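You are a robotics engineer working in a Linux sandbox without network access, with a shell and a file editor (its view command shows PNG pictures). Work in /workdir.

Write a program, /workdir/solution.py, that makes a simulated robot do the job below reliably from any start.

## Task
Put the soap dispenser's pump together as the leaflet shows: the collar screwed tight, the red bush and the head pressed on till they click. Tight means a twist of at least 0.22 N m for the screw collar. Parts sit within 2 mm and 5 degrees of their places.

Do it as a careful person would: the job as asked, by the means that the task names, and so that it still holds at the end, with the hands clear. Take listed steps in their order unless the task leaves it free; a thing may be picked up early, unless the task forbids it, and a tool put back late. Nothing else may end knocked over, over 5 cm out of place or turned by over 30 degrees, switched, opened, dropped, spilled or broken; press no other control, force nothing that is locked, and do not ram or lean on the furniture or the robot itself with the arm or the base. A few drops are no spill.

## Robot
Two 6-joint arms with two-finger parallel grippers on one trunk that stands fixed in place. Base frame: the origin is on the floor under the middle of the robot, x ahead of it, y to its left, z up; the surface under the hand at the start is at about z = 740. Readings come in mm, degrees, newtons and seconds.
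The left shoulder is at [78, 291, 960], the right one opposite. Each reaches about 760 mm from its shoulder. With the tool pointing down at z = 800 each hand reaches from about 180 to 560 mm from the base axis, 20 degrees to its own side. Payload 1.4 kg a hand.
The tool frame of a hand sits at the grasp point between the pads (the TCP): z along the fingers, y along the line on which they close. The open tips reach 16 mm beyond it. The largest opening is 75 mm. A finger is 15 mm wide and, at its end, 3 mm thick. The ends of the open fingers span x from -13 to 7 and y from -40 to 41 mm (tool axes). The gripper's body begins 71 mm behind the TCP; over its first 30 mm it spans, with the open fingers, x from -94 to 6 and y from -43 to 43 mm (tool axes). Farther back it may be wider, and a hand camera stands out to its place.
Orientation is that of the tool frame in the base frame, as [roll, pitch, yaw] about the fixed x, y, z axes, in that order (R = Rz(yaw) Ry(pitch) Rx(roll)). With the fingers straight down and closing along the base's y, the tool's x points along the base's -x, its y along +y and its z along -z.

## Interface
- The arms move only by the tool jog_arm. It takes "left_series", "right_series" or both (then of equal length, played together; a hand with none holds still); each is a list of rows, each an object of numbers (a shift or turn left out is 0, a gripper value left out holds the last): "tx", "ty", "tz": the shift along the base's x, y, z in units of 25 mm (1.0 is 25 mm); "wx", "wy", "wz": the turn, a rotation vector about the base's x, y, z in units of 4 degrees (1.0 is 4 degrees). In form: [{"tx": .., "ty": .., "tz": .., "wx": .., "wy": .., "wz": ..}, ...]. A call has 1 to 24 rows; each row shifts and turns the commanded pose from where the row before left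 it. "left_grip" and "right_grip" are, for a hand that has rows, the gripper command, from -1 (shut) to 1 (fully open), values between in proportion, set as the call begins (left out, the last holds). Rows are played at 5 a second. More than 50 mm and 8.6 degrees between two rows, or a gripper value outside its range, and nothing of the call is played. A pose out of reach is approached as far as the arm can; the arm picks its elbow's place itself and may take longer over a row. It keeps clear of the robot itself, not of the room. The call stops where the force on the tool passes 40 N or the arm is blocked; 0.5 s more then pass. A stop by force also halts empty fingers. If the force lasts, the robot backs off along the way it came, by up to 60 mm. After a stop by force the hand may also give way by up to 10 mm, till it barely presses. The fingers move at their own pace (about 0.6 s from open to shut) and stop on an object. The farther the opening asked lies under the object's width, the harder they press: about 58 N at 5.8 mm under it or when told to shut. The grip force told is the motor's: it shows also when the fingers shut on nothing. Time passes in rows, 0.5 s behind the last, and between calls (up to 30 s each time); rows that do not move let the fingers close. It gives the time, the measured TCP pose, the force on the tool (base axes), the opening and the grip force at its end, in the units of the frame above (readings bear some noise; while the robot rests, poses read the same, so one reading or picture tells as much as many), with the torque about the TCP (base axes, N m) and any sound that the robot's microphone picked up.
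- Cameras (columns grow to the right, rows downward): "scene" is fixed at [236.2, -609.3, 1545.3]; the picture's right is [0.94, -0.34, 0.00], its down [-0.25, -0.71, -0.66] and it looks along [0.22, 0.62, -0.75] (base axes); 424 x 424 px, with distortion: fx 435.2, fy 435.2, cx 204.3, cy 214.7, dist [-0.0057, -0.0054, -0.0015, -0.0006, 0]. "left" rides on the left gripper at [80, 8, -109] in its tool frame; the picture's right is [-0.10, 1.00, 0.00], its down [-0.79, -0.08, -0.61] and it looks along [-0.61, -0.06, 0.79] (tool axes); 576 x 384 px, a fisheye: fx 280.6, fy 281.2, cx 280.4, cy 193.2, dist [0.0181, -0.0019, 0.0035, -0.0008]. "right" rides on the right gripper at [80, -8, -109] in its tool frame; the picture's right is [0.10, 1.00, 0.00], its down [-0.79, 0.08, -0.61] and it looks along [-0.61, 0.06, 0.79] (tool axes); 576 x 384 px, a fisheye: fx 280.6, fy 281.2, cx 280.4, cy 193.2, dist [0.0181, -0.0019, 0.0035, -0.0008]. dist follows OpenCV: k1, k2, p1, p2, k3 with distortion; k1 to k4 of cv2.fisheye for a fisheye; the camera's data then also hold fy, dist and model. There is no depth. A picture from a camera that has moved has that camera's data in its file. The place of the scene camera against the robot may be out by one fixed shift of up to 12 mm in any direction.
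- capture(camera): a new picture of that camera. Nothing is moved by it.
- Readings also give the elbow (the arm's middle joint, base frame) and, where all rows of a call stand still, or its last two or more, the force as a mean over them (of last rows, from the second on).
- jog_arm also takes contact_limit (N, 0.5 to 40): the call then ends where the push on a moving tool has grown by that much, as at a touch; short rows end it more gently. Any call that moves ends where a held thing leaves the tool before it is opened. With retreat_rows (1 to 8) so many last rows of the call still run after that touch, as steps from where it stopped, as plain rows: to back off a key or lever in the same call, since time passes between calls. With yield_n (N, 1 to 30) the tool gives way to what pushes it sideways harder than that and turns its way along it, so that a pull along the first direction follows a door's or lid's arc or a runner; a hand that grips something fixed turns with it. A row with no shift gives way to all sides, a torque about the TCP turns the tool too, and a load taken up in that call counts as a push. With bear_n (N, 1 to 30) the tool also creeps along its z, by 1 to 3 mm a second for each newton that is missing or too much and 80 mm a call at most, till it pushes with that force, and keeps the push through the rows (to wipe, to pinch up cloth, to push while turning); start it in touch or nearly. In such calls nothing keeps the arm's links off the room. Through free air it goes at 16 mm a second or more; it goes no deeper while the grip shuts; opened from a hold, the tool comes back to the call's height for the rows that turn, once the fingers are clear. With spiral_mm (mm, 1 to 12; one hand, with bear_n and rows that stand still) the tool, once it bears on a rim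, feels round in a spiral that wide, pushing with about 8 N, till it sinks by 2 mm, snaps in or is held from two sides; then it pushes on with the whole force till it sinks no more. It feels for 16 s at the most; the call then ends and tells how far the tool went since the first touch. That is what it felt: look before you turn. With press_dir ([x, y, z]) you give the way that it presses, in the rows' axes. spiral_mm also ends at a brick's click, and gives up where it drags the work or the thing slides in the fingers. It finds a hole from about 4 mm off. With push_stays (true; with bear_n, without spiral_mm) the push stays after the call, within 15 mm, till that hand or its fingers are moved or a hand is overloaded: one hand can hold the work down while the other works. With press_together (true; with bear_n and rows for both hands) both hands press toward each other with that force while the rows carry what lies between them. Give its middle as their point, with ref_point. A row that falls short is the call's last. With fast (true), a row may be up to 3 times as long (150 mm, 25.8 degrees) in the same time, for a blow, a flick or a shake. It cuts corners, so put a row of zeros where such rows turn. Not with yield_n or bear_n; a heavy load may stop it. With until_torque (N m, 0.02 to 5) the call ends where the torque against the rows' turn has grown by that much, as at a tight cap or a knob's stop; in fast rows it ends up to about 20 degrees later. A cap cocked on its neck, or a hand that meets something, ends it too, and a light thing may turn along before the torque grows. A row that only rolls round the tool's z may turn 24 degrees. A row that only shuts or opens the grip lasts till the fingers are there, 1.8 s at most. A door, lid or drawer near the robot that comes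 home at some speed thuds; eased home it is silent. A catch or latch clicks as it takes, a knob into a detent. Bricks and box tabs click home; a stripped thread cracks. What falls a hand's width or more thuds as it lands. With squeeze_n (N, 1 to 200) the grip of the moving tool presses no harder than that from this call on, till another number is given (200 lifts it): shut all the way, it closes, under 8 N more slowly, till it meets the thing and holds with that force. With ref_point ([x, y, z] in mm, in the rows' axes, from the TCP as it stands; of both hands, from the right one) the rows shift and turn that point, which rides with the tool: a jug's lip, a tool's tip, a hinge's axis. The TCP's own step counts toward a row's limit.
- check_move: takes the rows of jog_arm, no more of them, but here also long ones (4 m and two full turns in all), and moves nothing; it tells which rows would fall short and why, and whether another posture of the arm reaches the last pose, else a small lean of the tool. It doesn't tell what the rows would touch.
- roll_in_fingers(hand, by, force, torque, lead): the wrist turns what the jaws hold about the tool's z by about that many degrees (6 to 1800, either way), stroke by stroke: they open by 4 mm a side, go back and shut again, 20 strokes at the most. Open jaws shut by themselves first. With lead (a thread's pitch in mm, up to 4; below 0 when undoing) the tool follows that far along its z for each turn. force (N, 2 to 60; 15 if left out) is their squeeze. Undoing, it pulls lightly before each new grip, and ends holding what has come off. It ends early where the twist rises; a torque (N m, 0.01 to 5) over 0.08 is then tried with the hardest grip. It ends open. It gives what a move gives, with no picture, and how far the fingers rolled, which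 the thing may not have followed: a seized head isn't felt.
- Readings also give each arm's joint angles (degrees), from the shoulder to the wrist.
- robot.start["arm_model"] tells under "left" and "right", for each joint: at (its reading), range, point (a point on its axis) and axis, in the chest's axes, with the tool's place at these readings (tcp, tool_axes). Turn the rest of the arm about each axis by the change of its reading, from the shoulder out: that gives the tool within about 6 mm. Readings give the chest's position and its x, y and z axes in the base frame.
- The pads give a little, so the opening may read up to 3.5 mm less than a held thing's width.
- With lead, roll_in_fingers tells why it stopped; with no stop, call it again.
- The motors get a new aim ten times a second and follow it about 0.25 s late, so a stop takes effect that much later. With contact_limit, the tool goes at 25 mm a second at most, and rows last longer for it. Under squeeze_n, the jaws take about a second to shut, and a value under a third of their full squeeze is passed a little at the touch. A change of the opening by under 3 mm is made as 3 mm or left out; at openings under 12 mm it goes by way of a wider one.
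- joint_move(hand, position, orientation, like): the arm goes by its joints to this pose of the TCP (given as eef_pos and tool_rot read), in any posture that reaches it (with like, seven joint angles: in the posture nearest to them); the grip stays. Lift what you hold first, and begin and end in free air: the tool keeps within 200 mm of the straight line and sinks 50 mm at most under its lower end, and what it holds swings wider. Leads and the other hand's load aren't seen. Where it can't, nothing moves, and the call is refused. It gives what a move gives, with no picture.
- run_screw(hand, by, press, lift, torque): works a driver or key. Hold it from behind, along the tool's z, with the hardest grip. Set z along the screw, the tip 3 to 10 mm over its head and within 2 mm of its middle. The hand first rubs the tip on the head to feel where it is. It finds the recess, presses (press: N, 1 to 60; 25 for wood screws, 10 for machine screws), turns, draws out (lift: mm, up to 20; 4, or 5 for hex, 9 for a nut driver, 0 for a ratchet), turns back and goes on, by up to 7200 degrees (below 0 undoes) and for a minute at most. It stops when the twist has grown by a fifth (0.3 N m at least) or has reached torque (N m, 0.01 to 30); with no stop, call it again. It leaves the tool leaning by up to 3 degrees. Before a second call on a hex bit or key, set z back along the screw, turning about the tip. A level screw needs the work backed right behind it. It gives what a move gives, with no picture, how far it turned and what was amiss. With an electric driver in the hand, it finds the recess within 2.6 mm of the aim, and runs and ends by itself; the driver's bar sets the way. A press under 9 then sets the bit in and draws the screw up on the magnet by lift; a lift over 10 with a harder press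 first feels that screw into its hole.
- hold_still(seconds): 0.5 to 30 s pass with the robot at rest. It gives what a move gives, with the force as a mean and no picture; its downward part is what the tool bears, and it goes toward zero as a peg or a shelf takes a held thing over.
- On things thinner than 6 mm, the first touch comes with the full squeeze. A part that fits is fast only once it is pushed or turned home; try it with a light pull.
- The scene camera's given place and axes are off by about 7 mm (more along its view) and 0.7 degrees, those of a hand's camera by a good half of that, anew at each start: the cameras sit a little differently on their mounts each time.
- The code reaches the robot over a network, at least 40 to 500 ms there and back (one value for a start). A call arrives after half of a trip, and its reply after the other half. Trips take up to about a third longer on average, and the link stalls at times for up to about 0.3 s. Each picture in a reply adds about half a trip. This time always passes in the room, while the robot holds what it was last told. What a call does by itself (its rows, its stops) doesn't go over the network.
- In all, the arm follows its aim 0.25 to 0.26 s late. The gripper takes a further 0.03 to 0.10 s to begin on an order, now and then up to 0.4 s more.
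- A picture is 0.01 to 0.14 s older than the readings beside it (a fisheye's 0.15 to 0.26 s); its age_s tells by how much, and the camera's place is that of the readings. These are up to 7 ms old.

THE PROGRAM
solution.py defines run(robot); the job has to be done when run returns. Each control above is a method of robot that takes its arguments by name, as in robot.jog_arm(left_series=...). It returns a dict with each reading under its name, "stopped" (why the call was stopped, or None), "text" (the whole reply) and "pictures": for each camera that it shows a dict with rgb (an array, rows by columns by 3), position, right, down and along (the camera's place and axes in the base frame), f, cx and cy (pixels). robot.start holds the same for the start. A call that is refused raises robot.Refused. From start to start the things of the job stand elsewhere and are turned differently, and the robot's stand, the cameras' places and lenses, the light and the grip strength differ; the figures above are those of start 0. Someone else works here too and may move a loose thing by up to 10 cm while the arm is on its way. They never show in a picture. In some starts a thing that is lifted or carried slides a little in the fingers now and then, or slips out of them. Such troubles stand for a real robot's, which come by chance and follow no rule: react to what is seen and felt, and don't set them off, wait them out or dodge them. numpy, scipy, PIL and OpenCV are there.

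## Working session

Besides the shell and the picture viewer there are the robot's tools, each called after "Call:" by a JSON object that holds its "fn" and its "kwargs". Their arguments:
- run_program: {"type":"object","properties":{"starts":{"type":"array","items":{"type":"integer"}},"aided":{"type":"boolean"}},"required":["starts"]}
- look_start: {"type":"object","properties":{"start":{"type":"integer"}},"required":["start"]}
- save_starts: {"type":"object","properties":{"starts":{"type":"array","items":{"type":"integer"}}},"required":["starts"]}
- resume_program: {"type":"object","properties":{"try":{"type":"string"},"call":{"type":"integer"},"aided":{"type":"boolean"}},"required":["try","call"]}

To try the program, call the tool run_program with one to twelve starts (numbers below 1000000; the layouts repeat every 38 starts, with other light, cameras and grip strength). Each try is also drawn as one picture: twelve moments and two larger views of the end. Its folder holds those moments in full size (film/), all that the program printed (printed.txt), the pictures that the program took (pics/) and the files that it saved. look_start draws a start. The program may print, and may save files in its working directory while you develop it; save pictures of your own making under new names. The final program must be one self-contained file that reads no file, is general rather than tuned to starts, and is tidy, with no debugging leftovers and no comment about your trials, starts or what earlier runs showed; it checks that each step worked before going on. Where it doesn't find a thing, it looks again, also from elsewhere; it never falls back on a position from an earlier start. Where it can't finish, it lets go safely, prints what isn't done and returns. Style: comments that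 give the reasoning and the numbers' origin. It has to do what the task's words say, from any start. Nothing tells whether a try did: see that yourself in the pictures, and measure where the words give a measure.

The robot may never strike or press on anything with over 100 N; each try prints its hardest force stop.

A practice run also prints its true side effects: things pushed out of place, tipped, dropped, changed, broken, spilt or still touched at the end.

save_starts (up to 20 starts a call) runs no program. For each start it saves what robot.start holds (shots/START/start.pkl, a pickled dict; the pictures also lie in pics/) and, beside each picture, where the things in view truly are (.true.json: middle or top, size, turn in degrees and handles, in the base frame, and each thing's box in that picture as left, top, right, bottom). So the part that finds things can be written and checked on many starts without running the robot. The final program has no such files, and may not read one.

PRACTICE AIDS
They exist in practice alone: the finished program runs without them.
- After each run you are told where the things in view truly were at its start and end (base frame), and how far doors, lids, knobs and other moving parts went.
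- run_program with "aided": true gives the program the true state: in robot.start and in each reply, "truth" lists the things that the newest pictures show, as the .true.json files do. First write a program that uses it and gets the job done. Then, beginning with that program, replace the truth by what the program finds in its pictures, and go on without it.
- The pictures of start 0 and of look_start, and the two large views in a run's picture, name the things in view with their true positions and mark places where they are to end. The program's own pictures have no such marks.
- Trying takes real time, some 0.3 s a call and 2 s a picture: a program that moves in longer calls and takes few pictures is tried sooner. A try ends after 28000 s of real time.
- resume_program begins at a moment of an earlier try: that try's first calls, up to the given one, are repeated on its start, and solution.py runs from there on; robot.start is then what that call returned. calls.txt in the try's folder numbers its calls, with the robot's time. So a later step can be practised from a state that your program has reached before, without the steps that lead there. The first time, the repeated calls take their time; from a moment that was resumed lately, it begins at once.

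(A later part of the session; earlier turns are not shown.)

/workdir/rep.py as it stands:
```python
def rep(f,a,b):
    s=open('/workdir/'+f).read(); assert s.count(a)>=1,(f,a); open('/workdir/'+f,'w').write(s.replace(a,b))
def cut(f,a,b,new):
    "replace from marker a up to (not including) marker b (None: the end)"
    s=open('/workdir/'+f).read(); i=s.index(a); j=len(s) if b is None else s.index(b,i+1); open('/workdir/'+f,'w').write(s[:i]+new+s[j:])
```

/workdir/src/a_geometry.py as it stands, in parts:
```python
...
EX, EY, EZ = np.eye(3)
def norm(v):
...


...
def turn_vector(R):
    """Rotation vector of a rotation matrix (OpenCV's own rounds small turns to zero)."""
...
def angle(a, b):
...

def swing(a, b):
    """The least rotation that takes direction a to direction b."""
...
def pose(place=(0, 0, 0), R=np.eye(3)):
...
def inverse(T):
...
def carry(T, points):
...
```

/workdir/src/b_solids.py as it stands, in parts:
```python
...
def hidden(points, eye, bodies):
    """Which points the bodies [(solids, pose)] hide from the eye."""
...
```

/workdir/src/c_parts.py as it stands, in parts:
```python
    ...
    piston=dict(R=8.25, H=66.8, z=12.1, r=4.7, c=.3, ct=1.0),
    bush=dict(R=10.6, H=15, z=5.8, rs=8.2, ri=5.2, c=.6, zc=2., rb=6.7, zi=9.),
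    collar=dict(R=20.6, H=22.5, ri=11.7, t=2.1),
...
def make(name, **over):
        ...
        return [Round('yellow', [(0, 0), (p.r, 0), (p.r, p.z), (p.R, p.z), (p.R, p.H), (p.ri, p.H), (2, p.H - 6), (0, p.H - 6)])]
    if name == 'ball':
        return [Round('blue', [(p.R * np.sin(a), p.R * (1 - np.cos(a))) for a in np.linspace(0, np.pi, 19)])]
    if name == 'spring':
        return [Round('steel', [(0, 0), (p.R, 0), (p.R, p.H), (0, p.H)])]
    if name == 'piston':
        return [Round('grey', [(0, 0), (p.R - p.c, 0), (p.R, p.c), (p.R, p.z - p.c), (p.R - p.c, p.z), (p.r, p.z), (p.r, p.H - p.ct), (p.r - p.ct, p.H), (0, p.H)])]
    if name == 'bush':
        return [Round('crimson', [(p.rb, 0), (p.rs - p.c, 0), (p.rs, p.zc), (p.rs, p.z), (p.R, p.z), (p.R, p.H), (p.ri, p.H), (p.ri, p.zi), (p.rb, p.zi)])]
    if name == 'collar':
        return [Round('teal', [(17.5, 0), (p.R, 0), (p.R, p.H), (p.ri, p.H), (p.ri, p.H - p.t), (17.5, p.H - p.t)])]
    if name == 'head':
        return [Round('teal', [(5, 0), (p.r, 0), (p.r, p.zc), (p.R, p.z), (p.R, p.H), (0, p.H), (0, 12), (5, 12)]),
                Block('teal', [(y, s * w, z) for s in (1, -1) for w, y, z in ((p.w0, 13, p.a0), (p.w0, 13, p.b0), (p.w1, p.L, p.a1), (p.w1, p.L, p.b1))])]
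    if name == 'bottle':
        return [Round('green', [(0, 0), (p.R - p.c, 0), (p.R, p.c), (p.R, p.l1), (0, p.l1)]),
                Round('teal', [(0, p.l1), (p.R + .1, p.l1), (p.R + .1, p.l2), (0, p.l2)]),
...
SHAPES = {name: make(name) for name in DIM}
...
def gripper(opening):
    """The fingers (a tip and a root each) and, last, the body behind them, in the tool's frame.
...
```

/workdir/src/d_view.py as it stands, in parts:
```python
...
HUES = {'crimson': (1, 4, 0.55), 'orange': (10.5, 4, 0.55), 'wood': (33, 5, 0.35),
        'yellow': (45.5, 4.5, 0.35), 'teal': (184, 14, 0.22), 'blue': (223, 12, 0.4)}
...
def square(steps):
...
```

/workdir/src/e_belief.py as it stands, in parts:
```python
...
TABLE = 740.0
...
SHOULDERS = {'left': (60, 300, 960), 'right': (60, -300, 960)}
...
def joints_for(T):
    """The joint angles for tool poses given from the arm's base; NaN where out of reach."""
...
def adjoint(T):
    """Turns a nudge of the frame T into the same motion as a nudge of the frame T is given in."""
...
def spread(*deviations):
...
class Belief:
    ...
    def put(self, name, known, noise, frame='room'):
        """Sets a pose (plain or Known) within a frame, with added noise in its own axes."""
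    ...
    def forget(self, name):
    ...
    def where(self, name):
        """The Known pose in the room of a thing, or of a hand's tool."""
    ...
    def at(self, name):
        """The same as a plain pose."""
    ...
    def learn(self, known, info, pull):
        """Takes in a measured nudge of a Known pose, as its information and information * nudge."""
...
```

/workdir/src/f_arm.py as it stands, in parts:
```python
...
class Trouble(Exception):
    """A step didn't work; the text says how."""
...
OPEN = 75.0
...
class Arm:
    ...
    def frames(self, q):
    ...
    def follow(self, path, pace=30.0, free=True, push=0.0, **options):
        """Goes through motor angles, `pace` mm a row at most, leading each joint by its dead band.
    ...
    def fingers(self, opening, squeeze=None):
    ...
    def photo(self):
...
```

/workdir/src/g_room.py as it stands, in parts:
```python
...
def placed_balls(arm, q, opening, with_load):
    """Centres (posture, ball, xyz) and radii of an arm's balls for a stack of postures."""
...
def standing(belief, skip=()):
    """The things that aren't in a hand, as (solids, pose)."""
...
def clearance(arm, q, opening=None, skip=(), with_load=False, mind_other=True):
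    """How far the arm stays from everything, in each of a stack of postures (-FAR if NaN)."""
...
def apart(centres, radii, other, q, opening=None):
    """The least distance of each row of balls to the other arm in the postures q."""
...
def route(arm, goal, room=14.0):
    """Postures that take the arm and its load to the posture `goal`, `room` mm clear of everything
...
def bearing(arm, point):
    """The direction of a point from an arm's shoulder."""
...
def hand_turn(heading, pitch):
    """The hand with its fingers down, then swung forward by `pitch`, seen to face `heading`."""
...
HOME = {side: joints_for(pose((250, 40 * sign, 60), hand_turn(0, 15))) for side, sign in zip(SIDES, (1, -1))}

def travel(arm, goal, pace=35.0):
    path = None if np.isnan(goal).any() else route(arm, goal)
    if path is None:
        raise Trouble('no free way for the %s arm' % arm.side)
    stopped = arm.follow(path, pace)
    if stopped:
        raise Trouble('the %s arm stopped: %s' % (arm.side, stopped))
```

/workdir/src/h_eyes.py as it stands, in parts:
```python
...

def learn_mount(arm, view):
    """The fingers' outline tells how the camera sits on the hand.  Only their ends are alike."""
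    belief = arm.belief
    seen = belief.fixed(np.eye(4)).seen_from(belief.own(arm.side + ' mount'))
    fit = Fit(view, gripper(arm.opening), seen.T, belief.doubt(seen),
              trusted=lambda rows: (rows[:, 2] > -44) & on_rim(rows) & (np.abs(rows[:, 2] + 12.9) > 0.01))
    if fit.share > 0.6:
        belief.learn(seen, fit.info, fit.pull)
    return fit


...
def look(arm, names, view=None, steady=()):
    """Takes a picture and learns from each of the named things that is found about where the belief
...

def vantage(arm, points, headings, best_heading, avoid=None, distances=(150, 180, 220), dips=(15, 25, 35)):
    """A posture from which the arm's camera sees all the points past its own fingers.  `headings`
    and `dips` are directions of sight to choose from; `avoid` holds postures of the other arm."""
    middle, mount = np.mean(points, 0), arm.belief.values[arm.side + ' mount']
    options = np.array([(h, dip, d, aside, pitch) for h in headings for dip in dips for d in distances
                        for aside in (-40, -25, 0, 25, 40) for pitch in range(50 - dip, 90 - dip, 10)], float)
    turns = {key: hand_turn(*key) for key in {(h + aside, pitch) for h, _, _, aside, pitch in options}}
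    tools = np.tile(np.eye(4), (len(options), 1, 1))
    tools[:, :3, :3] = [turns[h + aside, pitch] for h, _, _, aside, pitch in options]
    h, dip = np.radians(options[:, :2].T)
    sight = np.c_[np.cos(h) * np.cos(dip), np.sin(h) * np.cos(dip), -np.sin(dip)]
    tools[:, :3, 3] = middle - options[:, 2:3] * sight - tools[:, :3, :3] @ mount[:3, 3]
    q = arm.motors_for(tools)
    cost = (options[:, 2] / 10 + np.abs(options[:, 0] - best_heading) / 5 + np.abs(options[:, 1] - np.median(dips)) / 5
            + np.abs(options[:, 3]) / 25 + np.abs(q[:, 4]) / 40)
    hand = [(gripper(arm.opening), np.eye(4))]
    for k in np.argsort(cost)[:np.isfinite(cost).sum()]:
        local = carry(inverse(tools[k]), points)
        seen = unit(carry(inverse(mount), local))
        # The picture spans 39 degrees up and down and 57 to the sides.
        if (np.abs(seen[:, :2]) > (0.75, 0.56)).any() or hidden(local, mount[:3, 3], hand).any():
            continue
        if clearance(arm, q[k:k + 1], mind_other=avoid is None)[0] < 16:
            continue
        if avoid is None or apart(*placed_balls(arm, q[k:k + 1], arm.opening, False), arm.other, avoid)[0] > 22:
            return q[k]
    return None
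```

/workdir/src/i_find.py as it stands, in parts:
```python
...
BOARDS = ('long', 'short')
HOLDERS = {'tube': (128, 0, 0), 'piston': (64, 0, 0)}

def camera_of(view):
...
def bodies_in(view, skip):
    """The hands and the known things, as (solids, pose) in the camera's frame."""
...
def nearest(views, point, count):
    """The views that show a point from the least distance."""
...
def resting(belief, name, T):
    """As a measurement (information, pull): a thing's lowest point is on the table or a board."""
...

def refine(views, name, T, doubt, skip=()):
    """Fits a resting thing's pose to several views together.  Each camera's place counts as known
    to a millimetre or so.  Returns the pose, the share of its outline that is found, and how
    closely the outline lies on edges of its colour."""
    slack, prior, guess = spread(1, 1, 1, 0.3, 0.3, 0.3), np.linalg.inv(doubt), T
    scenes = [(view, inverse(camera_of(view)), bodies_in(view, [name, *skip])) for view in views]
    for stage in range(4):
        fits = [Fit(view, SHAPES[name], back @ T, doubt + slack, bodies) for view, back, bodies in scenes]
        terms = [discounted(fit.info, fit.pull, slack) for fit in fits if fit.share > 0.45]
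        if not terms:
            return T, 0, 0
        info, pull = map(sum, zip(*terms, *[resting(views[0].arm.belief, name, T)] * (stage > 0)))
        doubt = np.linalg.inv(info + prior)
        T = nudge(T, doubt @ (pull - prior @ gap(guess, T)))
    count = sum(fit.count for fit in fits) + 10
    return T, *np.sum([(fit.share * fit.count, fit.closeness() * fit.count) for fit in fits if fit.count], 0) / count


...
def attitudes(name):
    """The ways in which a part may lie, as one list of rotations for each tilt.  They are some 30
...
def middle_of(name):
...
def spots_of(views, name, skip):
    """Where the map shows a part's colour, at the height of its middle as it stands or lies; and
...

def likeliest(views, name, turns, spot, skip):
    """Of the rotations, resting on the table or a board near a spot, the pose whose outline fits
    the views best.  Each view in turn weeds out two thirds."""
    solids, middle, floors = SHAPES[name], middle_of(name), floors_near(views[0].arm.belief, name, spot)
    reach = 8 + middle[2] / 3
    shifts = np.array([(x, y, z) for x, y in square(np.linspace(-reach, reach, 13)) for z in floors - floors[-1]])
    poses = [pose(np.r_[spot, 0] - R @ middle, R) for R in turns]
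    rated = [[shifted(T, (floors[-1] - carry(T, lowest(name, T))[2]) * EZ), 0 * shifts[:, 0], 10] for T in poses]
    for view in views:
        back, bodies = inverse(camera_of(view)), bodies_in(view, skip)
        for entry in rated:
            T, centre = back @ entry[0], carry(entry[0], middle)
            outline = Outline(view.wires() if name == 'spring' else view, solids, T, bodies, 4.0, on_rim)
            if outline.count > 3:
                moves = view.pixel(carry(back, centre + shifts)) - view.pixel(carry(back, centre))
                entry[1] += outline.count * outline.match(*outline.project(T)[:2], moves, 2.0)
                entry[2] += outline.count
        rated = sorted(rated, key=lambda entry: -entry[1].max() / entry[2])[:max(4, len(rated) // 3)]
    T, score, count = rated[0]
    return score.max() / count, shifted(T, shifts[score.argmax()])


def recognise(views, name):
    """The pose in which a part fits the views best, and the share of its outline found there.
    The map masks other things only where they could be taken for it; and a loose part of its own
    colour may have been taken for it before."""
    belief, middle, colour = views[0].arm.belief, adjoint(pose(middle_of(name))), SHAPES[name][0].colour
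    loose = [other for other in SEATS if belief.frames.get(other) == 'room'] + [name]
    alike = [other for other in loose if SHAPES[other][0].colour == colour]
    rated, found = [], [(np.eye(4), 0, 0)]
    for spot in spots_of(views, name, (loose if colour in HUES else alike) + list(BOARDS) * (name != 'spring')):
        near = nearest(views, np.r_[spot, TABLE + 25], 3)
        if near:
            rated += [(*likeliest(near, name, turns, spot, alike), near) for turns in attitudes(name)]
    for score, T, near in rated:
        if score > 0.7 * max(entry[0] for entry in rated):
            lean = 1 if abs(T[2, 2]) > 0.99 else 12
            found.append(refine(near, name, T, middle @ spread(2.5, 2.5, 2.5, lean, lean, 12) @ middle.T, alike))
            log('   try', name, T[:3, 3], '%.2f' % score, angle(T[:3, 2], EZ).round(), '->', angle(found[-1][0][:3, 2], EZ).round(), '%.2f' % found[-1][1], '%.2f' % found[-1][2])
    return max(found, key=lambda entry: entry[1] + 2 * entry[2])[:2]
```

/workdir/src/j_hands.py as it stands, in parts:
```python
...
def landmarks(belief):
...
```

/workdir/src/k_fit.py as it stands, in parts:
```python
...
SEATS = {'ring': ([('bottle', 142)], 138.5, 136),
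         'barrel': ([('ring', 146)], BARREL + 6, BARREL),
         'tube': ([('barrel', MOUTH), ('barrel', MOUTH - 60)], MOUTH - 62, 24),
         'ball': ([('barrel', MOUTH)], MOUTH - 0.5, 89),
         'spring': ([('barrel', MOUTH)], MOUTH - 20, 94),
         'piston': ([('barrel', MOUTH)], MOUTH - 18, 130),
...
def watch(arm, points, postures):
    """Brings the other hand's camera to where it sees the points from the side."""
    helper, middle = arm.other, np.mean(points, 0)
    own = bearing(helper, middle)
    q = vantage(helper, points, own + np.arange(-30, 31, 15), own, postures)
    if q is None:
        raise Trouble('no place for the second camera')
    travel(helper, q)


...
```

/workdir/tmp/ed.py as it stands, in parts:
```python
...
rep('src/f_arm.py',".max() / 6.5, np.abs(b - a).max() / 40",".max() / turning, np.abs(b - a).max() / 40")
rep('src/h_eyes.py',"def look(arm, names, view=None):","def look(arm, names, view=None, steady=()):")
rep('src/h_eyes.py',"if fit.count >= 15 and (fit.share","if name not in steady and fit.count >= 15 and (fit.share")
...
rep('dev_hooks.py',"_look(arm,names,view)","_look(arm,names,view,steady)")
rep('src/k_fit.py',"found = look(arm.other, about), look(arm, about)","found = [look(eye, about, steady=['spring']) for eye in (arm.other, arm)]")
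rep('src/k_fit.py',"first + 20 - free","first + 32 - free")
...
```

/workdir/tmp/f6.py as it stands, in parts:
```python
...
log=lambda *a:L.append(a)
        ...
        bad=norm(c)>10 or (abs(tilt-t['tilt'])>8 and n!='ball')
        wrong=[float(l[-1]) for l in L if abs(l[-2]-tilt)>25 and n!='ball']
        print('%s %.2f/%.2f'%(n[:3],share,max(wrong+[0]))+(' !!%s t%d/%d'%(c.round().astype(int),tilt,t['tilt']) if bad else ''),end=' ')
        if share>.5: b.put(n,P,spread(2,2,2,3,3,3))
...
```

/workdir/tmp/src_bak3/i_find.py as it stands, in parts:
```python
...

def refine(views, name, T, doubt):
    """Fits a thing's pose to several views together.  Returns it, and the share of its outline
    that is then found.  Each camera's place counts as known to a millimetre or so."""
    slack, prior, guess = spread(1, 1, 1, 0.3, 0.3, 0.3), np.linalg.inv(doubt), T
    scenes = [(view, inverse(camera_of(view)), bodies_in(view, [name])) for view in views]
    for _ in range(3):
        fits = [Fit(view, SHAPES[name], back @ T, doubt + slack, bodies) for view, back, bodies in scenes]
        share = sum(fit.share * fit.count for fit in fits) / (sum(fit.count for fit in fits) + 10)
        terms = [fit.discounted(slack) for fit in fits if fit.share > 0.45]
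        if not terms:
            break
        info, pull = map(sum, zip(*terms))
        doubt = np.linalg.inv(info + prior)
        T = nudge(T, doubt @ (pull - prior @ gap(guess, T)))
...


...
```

View /workdir/tmp/m2.png

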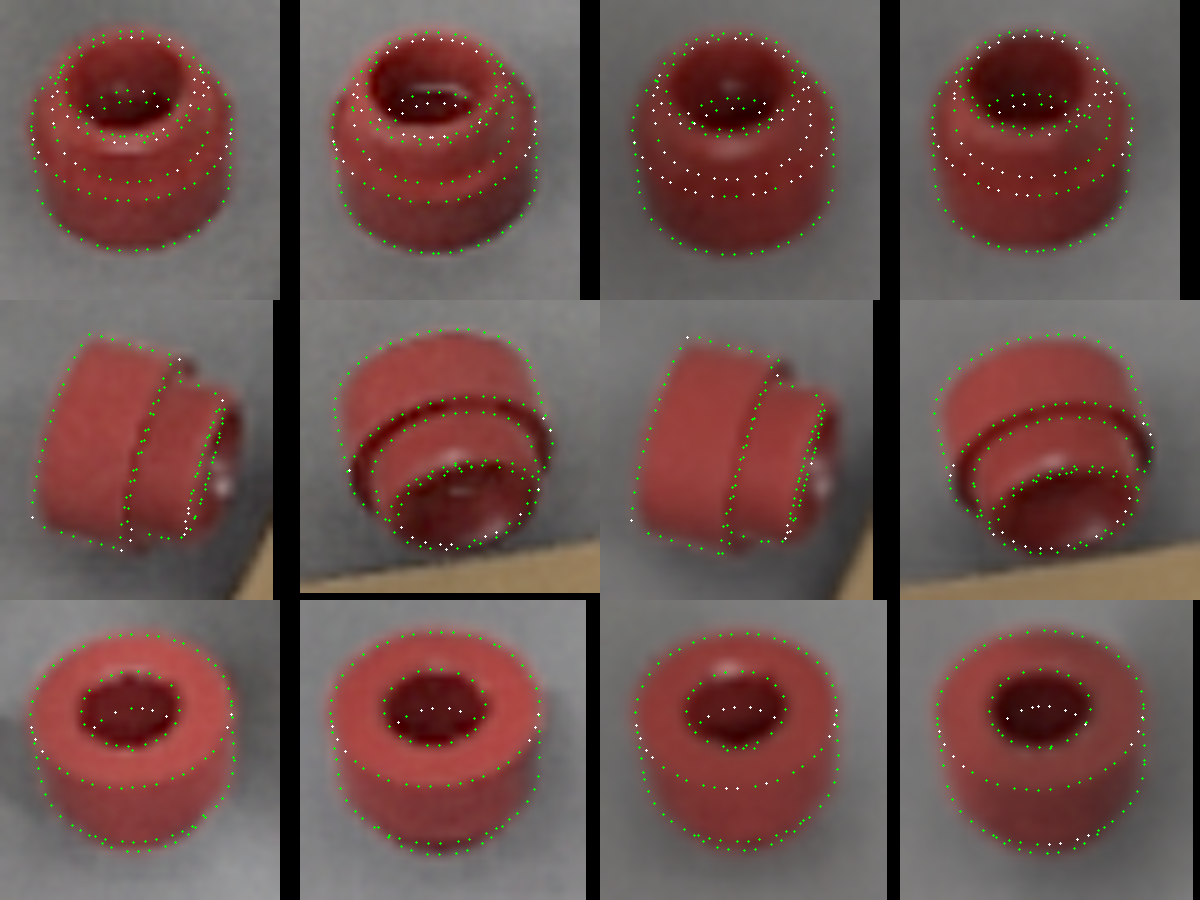

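```bash
cd /workdir; export OMP_NUM_THREADS=1; python3 - <<'E'
from rep import *
rep('src/c_parts.py',", (p.ri, p.zi), (p.rb, p.zi)]",", (p.ri, p.zi)]")
rep('src/c_parts.py',"ri=5.2, c=.6, zc=2., rb=6.7, zi=9.)","ri=5.1, c=.9, zc=2., rb=6.3, zi=9.)")
rep('tmp/f6.py',"wrong=[float(l[-1]) for l in L if abs(l[-2]-tilt)>25 and n!='ball']","Q=lambda l:float(l[-2])+2*float(l[-1]); wrong=[Q(l)-max(map(Q,L)) for l in L if abs(l[-3]-tilt)>25 and n!='ball']")
rep('tmp/f6.py',"'%s %.2f/%.2f'%(n[:3],share,max(wrong+[0]))","'%s %.2f/%.2f'%(n[:3],share,-max(wrong+[-.99]))")
E
(python3 tmp/f6.py 0 > tmp/o0.txt 2>&1 &  python3 tmp/f6.py 1 > tmp/o1.txt 2>&1; wait); cat tmp/o0.txt tmp/o1.txt | sed 's/  */ /g; s/ | / /g; s/0\.\([0-9][0-9]\)/\1/g; s,/99,,g'
```

```text
9_start0 rin 96 bus 84 bar 92 col 86/51 hea 94/40 bal 72 spr 1.29 15s
_start10 rin 87/36 bus 94/46 bar 93 col 81/61 hea 94 bal 71 spr 1.20 20s
_start12 rin 94/89 bus 94/45 bar 96/97 col 93 hea 88/17 bal 62 spr 1.37 26s
_start14 0s
_start21 rin 90/53 bus 91/41 bar 82/65 col 84/52 hea 86 bal 72 spr 1.17 19s
9_start3 rin 95/70 bus 90 bar 92/54 col 78/29 hea 93/78 bal 71 spr 1.29 18s
_start15 rin 90/69 bus 93/45 bar 96/78 col 82/68 hea 93/25 bal 73 spr 1.07/57 16s
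_start26 rin 95/91 bus 94/52 bar 91/70 col 77 hea 92 bal 72 spr 1.21 15s
_start32 rin 96/95 bus 93/41 bar 94 col 92/54 hea 93/53 bal 71 spr 94 16s
_start39 rin 96 bus 89/51 bar 93 col 88/56 hea 92 bal 72 spr 1.24 17s
_start52 0s
0_start7 rin 90/60 bus 94/44 bar 87 col 69/22 hea 87/29 !![ 4 -10 7] t61/180 bal 71 spr 1.28 22s
9_start1 bus 91/64 bar 89/77 4s
_start11 rin 96 bus 93/50 bar 89 col 92/51 hea 83 bal 72 spr 1.45 14s
_start13 rin 95/67 bus 91/38 bar 94/58 col 87/53 hea 92/23 bal 72 spr 1.27 19s
_start19 rin 92/63 bus 93/49 bar 93 col 94/64 hea 68/02 !![ 203 -245 -4] t62/0 bal 71 spr 1.14 24s
_start22 0s
9_start6 rin 94 bus 88/41 bar 92/93 col 89/54 hea 92/46 bal 72 spr 1.28/49 23s
0_start2 rin 94/74 bus 93/51 bar 90 col 93/69 hea 94/63 bal 72 spr 99/35 18s
_start29 rin 43/81 bus 90/38 bar 86 col 89/63 hea 93/69 bal 72 spr 1.39 19s
_start33 rin 93/48 bus 94/46 bar 94 col 93/67 hea 92/38 bal 72 spr 1.24 22s
0_start5 rin 96/84 bus 95/42 bar 93 col 84/53 hea 91/67 bal 71 spr 1.43 18s
_start60 bus 94/41 bar 96/75 spr 1.34 5s
0_start9 rin 91/80 bus 83/29 bar 84 col 93/68 hea 93/19 bal 72 spr 1.27 22s
```

```bash
cd /workdir; export OMP_NUM_THREADS=1
python3 - <<'E'
from rep import *
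# ---- finding
cut('src/i_find.py','def recognise(',None,'''def recognise(views, name):
    """The pose in which a part fits the views best, and the share of its outline found there."""
    belief, middle, colour = views[0].arm.belief, adjoint(pose(middle_of(name))), SHAPES[name][0].colour
    # The map masks other things only where they could be taken for this one.
    skip = [other for other in SEATS if colour in HUES and SHAPES[other][0].colour != colour]
    rated, found = [], [(np.eye(4), 0, 0)]
    for spot in spots_of(views, name, [name, *skip, *BOARDS * (name != 'spring')]):
        near = nearest(views, np.r_[spot, TABLE + 25], 3)
        if near:
            rated += [(*likeliest(near, name, turns, spot), near) for turns in attitudes(name)]
    for score, T, near in rated:
        if score > 0.7 * max(entry[0] for entry in rated):
            lean = 1 if abs(T[2, 2]) > 0.99 else 12
            found.append(refine(near, name, T, middle @ spread(2.5, 2.5, 2.5, lean, lean, 12) @ middle.T))
            log('      try', name, T[:3, 3], '%.2f' % score, angle(T[:3, 2], EZ).round(), '->', angle(found[-1][0][:3, 2], EZ).round(), '%.2f' % found[-1][1], '%.2f' % found[-1][2])
    return max(found, key=lambda entry: entry[1] + 2 * entry[2])[:2]


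def lay(belief, name, T):
    """Takes in that a part rests at about this pose.  What stands nearly upright stands quite so,
    but for the tube, which hangs by its cup, and the piston: these have play in their holders."""
    flat, middle = abs(T[2, 2]) > np.cos(np.radians(6)), adjoint(pose(middle_of(name)))
    belief.put(name, T, middle @ spread(2, 2, 2, *[2 if flat else 5] * 2, 4) @ middle.T)
    if flat and name not in HOLDERS:
        level(belief, name)
    if not (flat and name == 'tube'):
        belief.learn(belief.where(name), *resting(belief, name, belief.at(name)))


def level(belief, name):
    known = belief.where(name)
    R = known.T[:3, :3]
    H = np.c_[np.zeros((2, 3)), R[:2]] / 0.1
    belief.learn(known, H.T @ H, H.T @ turn_vector(swing(R[:, 2], np.sign(R[2, 2]) * EZ))[:2] / 0.1)


def survey(arms):
    """Pictures of the whole table, from places that are above anything on it."""
    views = []
    for arm, mirror in zip(arms, (1, -1)):
        travel(arm.other, HOME[arm.other.side])
        for x, y, z, heading, pitch in SURVEY:
            T = pose(np.subtract((x, mirror * y, z), SHOULDERS[arm.side]), hand_turn(mirror * heading, pitch))
            travel(arm, joints_for(T), opening=None if arm.load else OPEN)
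            views.append(arm.photo())
            look(arm, landmarks(arm.belief), views[-1])
    return views


def search(views):
    """Looks for all parts that are missing.  The spring comes last, as any edge resembles it."""
    belief = views[0].arm.belief
    for name in ('bottle', 'barrel', 'collar', 'head', 'ring', 'bush', 'ball', 'tube', 'piston', 'spring'):
        if name not in belief.values:
            T, share = recognise(views, name)
            log('   search', name, '%.2f' % share, T[:3, 3], angle(T[:3, 2], EZ).round())
            if share > 0.6:
                lay(belief, name, T)


def close_looks(arms, name, aside):
    """Two near pictures of a thing, from about `aside` degrees to the left and right."""
    belief, views = arms[0].belief, []
    middle = carry(belief.at(name), middle_of(name))
    reach = SHAPES[name][0].radius * 0.7
    points = middle + [(0, 0, 0), *np.c_[square([-reach, reach]), [0] * 4], (0, 0, SHAPES[name][0].extent / 2)]
    if name in HOLDERS and belief.at(name)[2, 2] > 0.9:
        points = points + 32 * EZ * (points[:, 2:] == middle[2])
    distances = np.array((140, 170, 200, 240)) + (80 if name == 'bottle' else 0)
    for arm in sorted(arms, key=lambda arm: norm(middle - SHOULDERS[arm.side])):
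        own = bearing(arm, middle)
        for way in (1, -1):
            q = vantage(arm, points, own + way * np.arange(10, 111, 20), own + way * aside, distances,
                        (30, 40, 50, 65), bodies=standing(belief, [name]))
            if q is not None and len(views) < 2:
                make_way(arm, q[None])
                travel(arm, q, opening=OPEN)
                views.append(arm.photo())
                look(arm, landmarks(belief, name), views[-1])
    return views


def locate(arms, name):
    """Makes sure where a thing is on the table, and how it lies."""
    belief = arms[0].belief
    for aside, good in ((35, 0.76), (60, 0.72), (20, 0.68), (45, 0.64), (75, 0.6)):
        if name not in belief.values:
            search(survey(arms))
        if name in belief.values:
            before, views = carry(belief.at(name), middle_of(name)), close_looks(arms, name, aside)
            T, share = recognise(views, name) if views else (None, 0)
            log('   locate', name, len(views), '%.2f' % share)
            if share < 0.55:
                belief.forget(name)
                continue
            lay(belief, name, T)
            if share > good and norm(carry(T, middle_of(name)) - before) < 25:
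                look(views[-1].arm, [name], views[-1])
                return
    raise Trouble('the %s is not to be found' % name)
''')
rep('src/i_find.py','def likeliest(views, name, turns, spot, skip):','def likeliest(views, name, turns, spot):')
rep('src/i_find.py','back, bodies = inverse(camera_of(view)), bodies_in(view, skip)','back, bodies = inverse(camera_of(view)), bodies_in(view, [name])')
rep('src/i_find.py','def refine(views, name, T, doubt, skip=()):','def refine(views, name, T, doubt):')
rep('src/i_find.py','bodies_in(view, [name, *skip])','bodies_in(view, [name])')
rep('src/i_find.py',"HOLDERS = {","""# Where the left hand takes its pictures of the table (x, y, z, heading, pitch); the right mirrors it.
SURVEY = [(300, 300, 1040, 0, 12), (250, 390, 1000, 30, 0), (400, 430, 1000, -50, 20),
          (410, 280, 1030, 0, 15), (420, 130, 1020, -25, 15), (300, 120, 1020, -15, 3)]
HOLDERS = {""")
# ---- eyes
rep('src/h_eyes.py','def vantage(arm, points, headings, best_heading, avoid=None, distances=(150, 180, 220), dips=(15, 25, 35)):','def vantage(arm, points, headings, best_heading, distances, dips, bodies=(), avoid=None):')
rep('src/h_eyes.py','''sees all the points past its own fingers.  `headings`
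    and `dips` are directions of sight to choose from; `avoid` holds postures of the other arm."""''','''sees all the points past its own fingers and past the
    bodies.  `headings` and `dips` are directions of sight to choose from; `avoid` holds postures
    of the other arm to keep clear of."""''')
rep('src/h_eyes.py','range(50 - dip, 90 - dip, 10)','range(45 - dip, 90 - dip, 10)')
rep('src/h_eyes.py',"    hand = [(gripper(arm.opening), np.eye(4))]\n","    hand = [(gripper(OPEN), np.eye(4))]\n")
rep('src/h_eyes.py',"        if clearance(arm, q[k:k + 1], mind_other=avoid is None)[0] < 16:\n","        if hidden(points, carry(tools[k], mount[:3, 3]), bodies).any():\n            continue\n        if clearance(arm, q[k:k + 1], OPEN, mind_other=False)[0] < 16:\n")
rep('src/h_eyes.py',"placed_balls(arm, q[k:k + 1], arm.opening, False)","placed_balls(arm, q[k:k + 1], OPEN, False)")
rep('src/h_eyes.py','''def learn_mount(''','''def landmarks(belief, but=None):
    return [name for name in ('long', 'short', 'bottle') if belief.frames.get(name) == 'room' and name != but]


def learn_mount(''')
rep('src/k_fit.py',"own, postures)\n","own, (150, 180, 220), (15, 25, 35), avoid=postures)\n")
rep('src/k_fit.py',"    travel(helper, q)\n","    travel(helper, q, opening=OPEN)\n")
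rep('src/k_fit.py',"    middle = np" if 0 else "helper, middle = arm.other, np.mean(points, 0)","helper, points, middle = arm.other, np.array(points), np.mean(points, 0)")
# ---- room
cut('src/g_room.py','def travel(',None,'''def travel(arm, goal, pace=35.0, opening=None):
    """Takes the arm to a posture by a free way; the fingers go to `opening` on the last leg."""
    if norm(goal - arm.q) < 1.5 and opening is None:
        return
    path = None if np.isnan(goal).any() else route(arm, goal)
    if path is None:
        raise Trouble('no free way for the %s arm' % arm.side)
    arm.follow(path, pace)
    if opening is not None and abs(opening - arm.opening) > 2:
        arm.fingers(opening)


def make_way(arm, postures):
    """Sends the other arm home if it is near where this one is going."""
    if apart(*placed_balls(arm, postures, OPEN, True), arm.other, arm.other.q[None]).min() < 35:
        travel(arm.other, HOME[arm.other.side])
''')
rep('src/g_room.py',"the fingers go to `opening` on the last leg","there the fingers go to `opening`")
E
sed -n '/def follow/,/def straight/p' src/f_arm.py | head -30; grep -n "stopped" src/*.py; grep -h "   !" runs/0[23]*/log.txt | sed 's/^ *! [0-9]* //' | cut -c1-150 | sed 's/[0-9.-]\+/N/g' | sort | uniq -c | sort -rn | head -30
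```

```text
    def follow(self, path, pace=30.0, free=True, push=0.0, **options):
        """Goes through motor angles, `pace` mm a row at most, leading each joint by its dead band.
        In `free` air, what is left of the way teaches the bias."""
        aims = []
        for a, b in zip([self.q, *path], path):
            way = np.clip((b - a) / 0.1, -1, 1)
            aims += [q + self.bias + way * DEAD_BAND + (push and self.strain_for(q, push)) for q in ramp_to(a, b, pace)]
        stopped = self.play(aims + aims[-1:], **options)
        if free and not stopped:
            short = path[-1] - self.q
            missed = joint_levers(self.q) @ short
            if norm(missed[:3]) > 18 or norm(missed[3:]) > 4:
                log('SHORT', self.side, path[-1], self.q, self.other.q)
                self.aim = self.q + self.bias
                return 'fell short'
            self.bias += 0.3 * np.clip(short, -0.5, 0.5) * (np.abs(b - a) > 0.3)
        return stopped

    def straight(self, goal, start=None):
src/f_arm.py:83:        """Sends the motors through the aims, one a row.  Returns why it stopped short, or None."""
src/f_arm.py:96:            if self.reply['stopped']:
src/f_arm.py:98:                return self.reply['stopped']
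src/f_arm.py:117:        stopped = self.play(aims + aims[-1:], **options)
src/f_arm.py:118:        if free and not stopped:
src/f_arm.py:126:        return stopped
src/l_screw.py:115:        stopped = arm.follow(path[1:-4], free=False, push=5, until_torque=0.15)
src/l_screw.py:116:        log('   stroke', stopped, twist(arm))
src/l_screw.py:117:        tight = (stopped or twist(arm)[0] > 0.2) and tighten(arm, 20)
      3 jog_arm stopped in row N (right hand): it sank and bears again, or is held from two sides; the commanded pose is now the measured one | right joints a
      2 jog_arm None | heard: snap
      1 jog_arm stopped in row N (right hand): the torque grew by the amount asked; the commanded pose is now the measured one | stopped in row N (right hand)
      1 jog_arm stopped in row N (right hand): the torque grew by the amount asked; the commanded pose is now the measured one | stopped in row N (right han
      1 jog_arm stopped in row N (left hand): the held thing left the tool; the commanded pose is now the measured one | left joints allow a turn about the to
      1 jog_arm None | heard: thud
```

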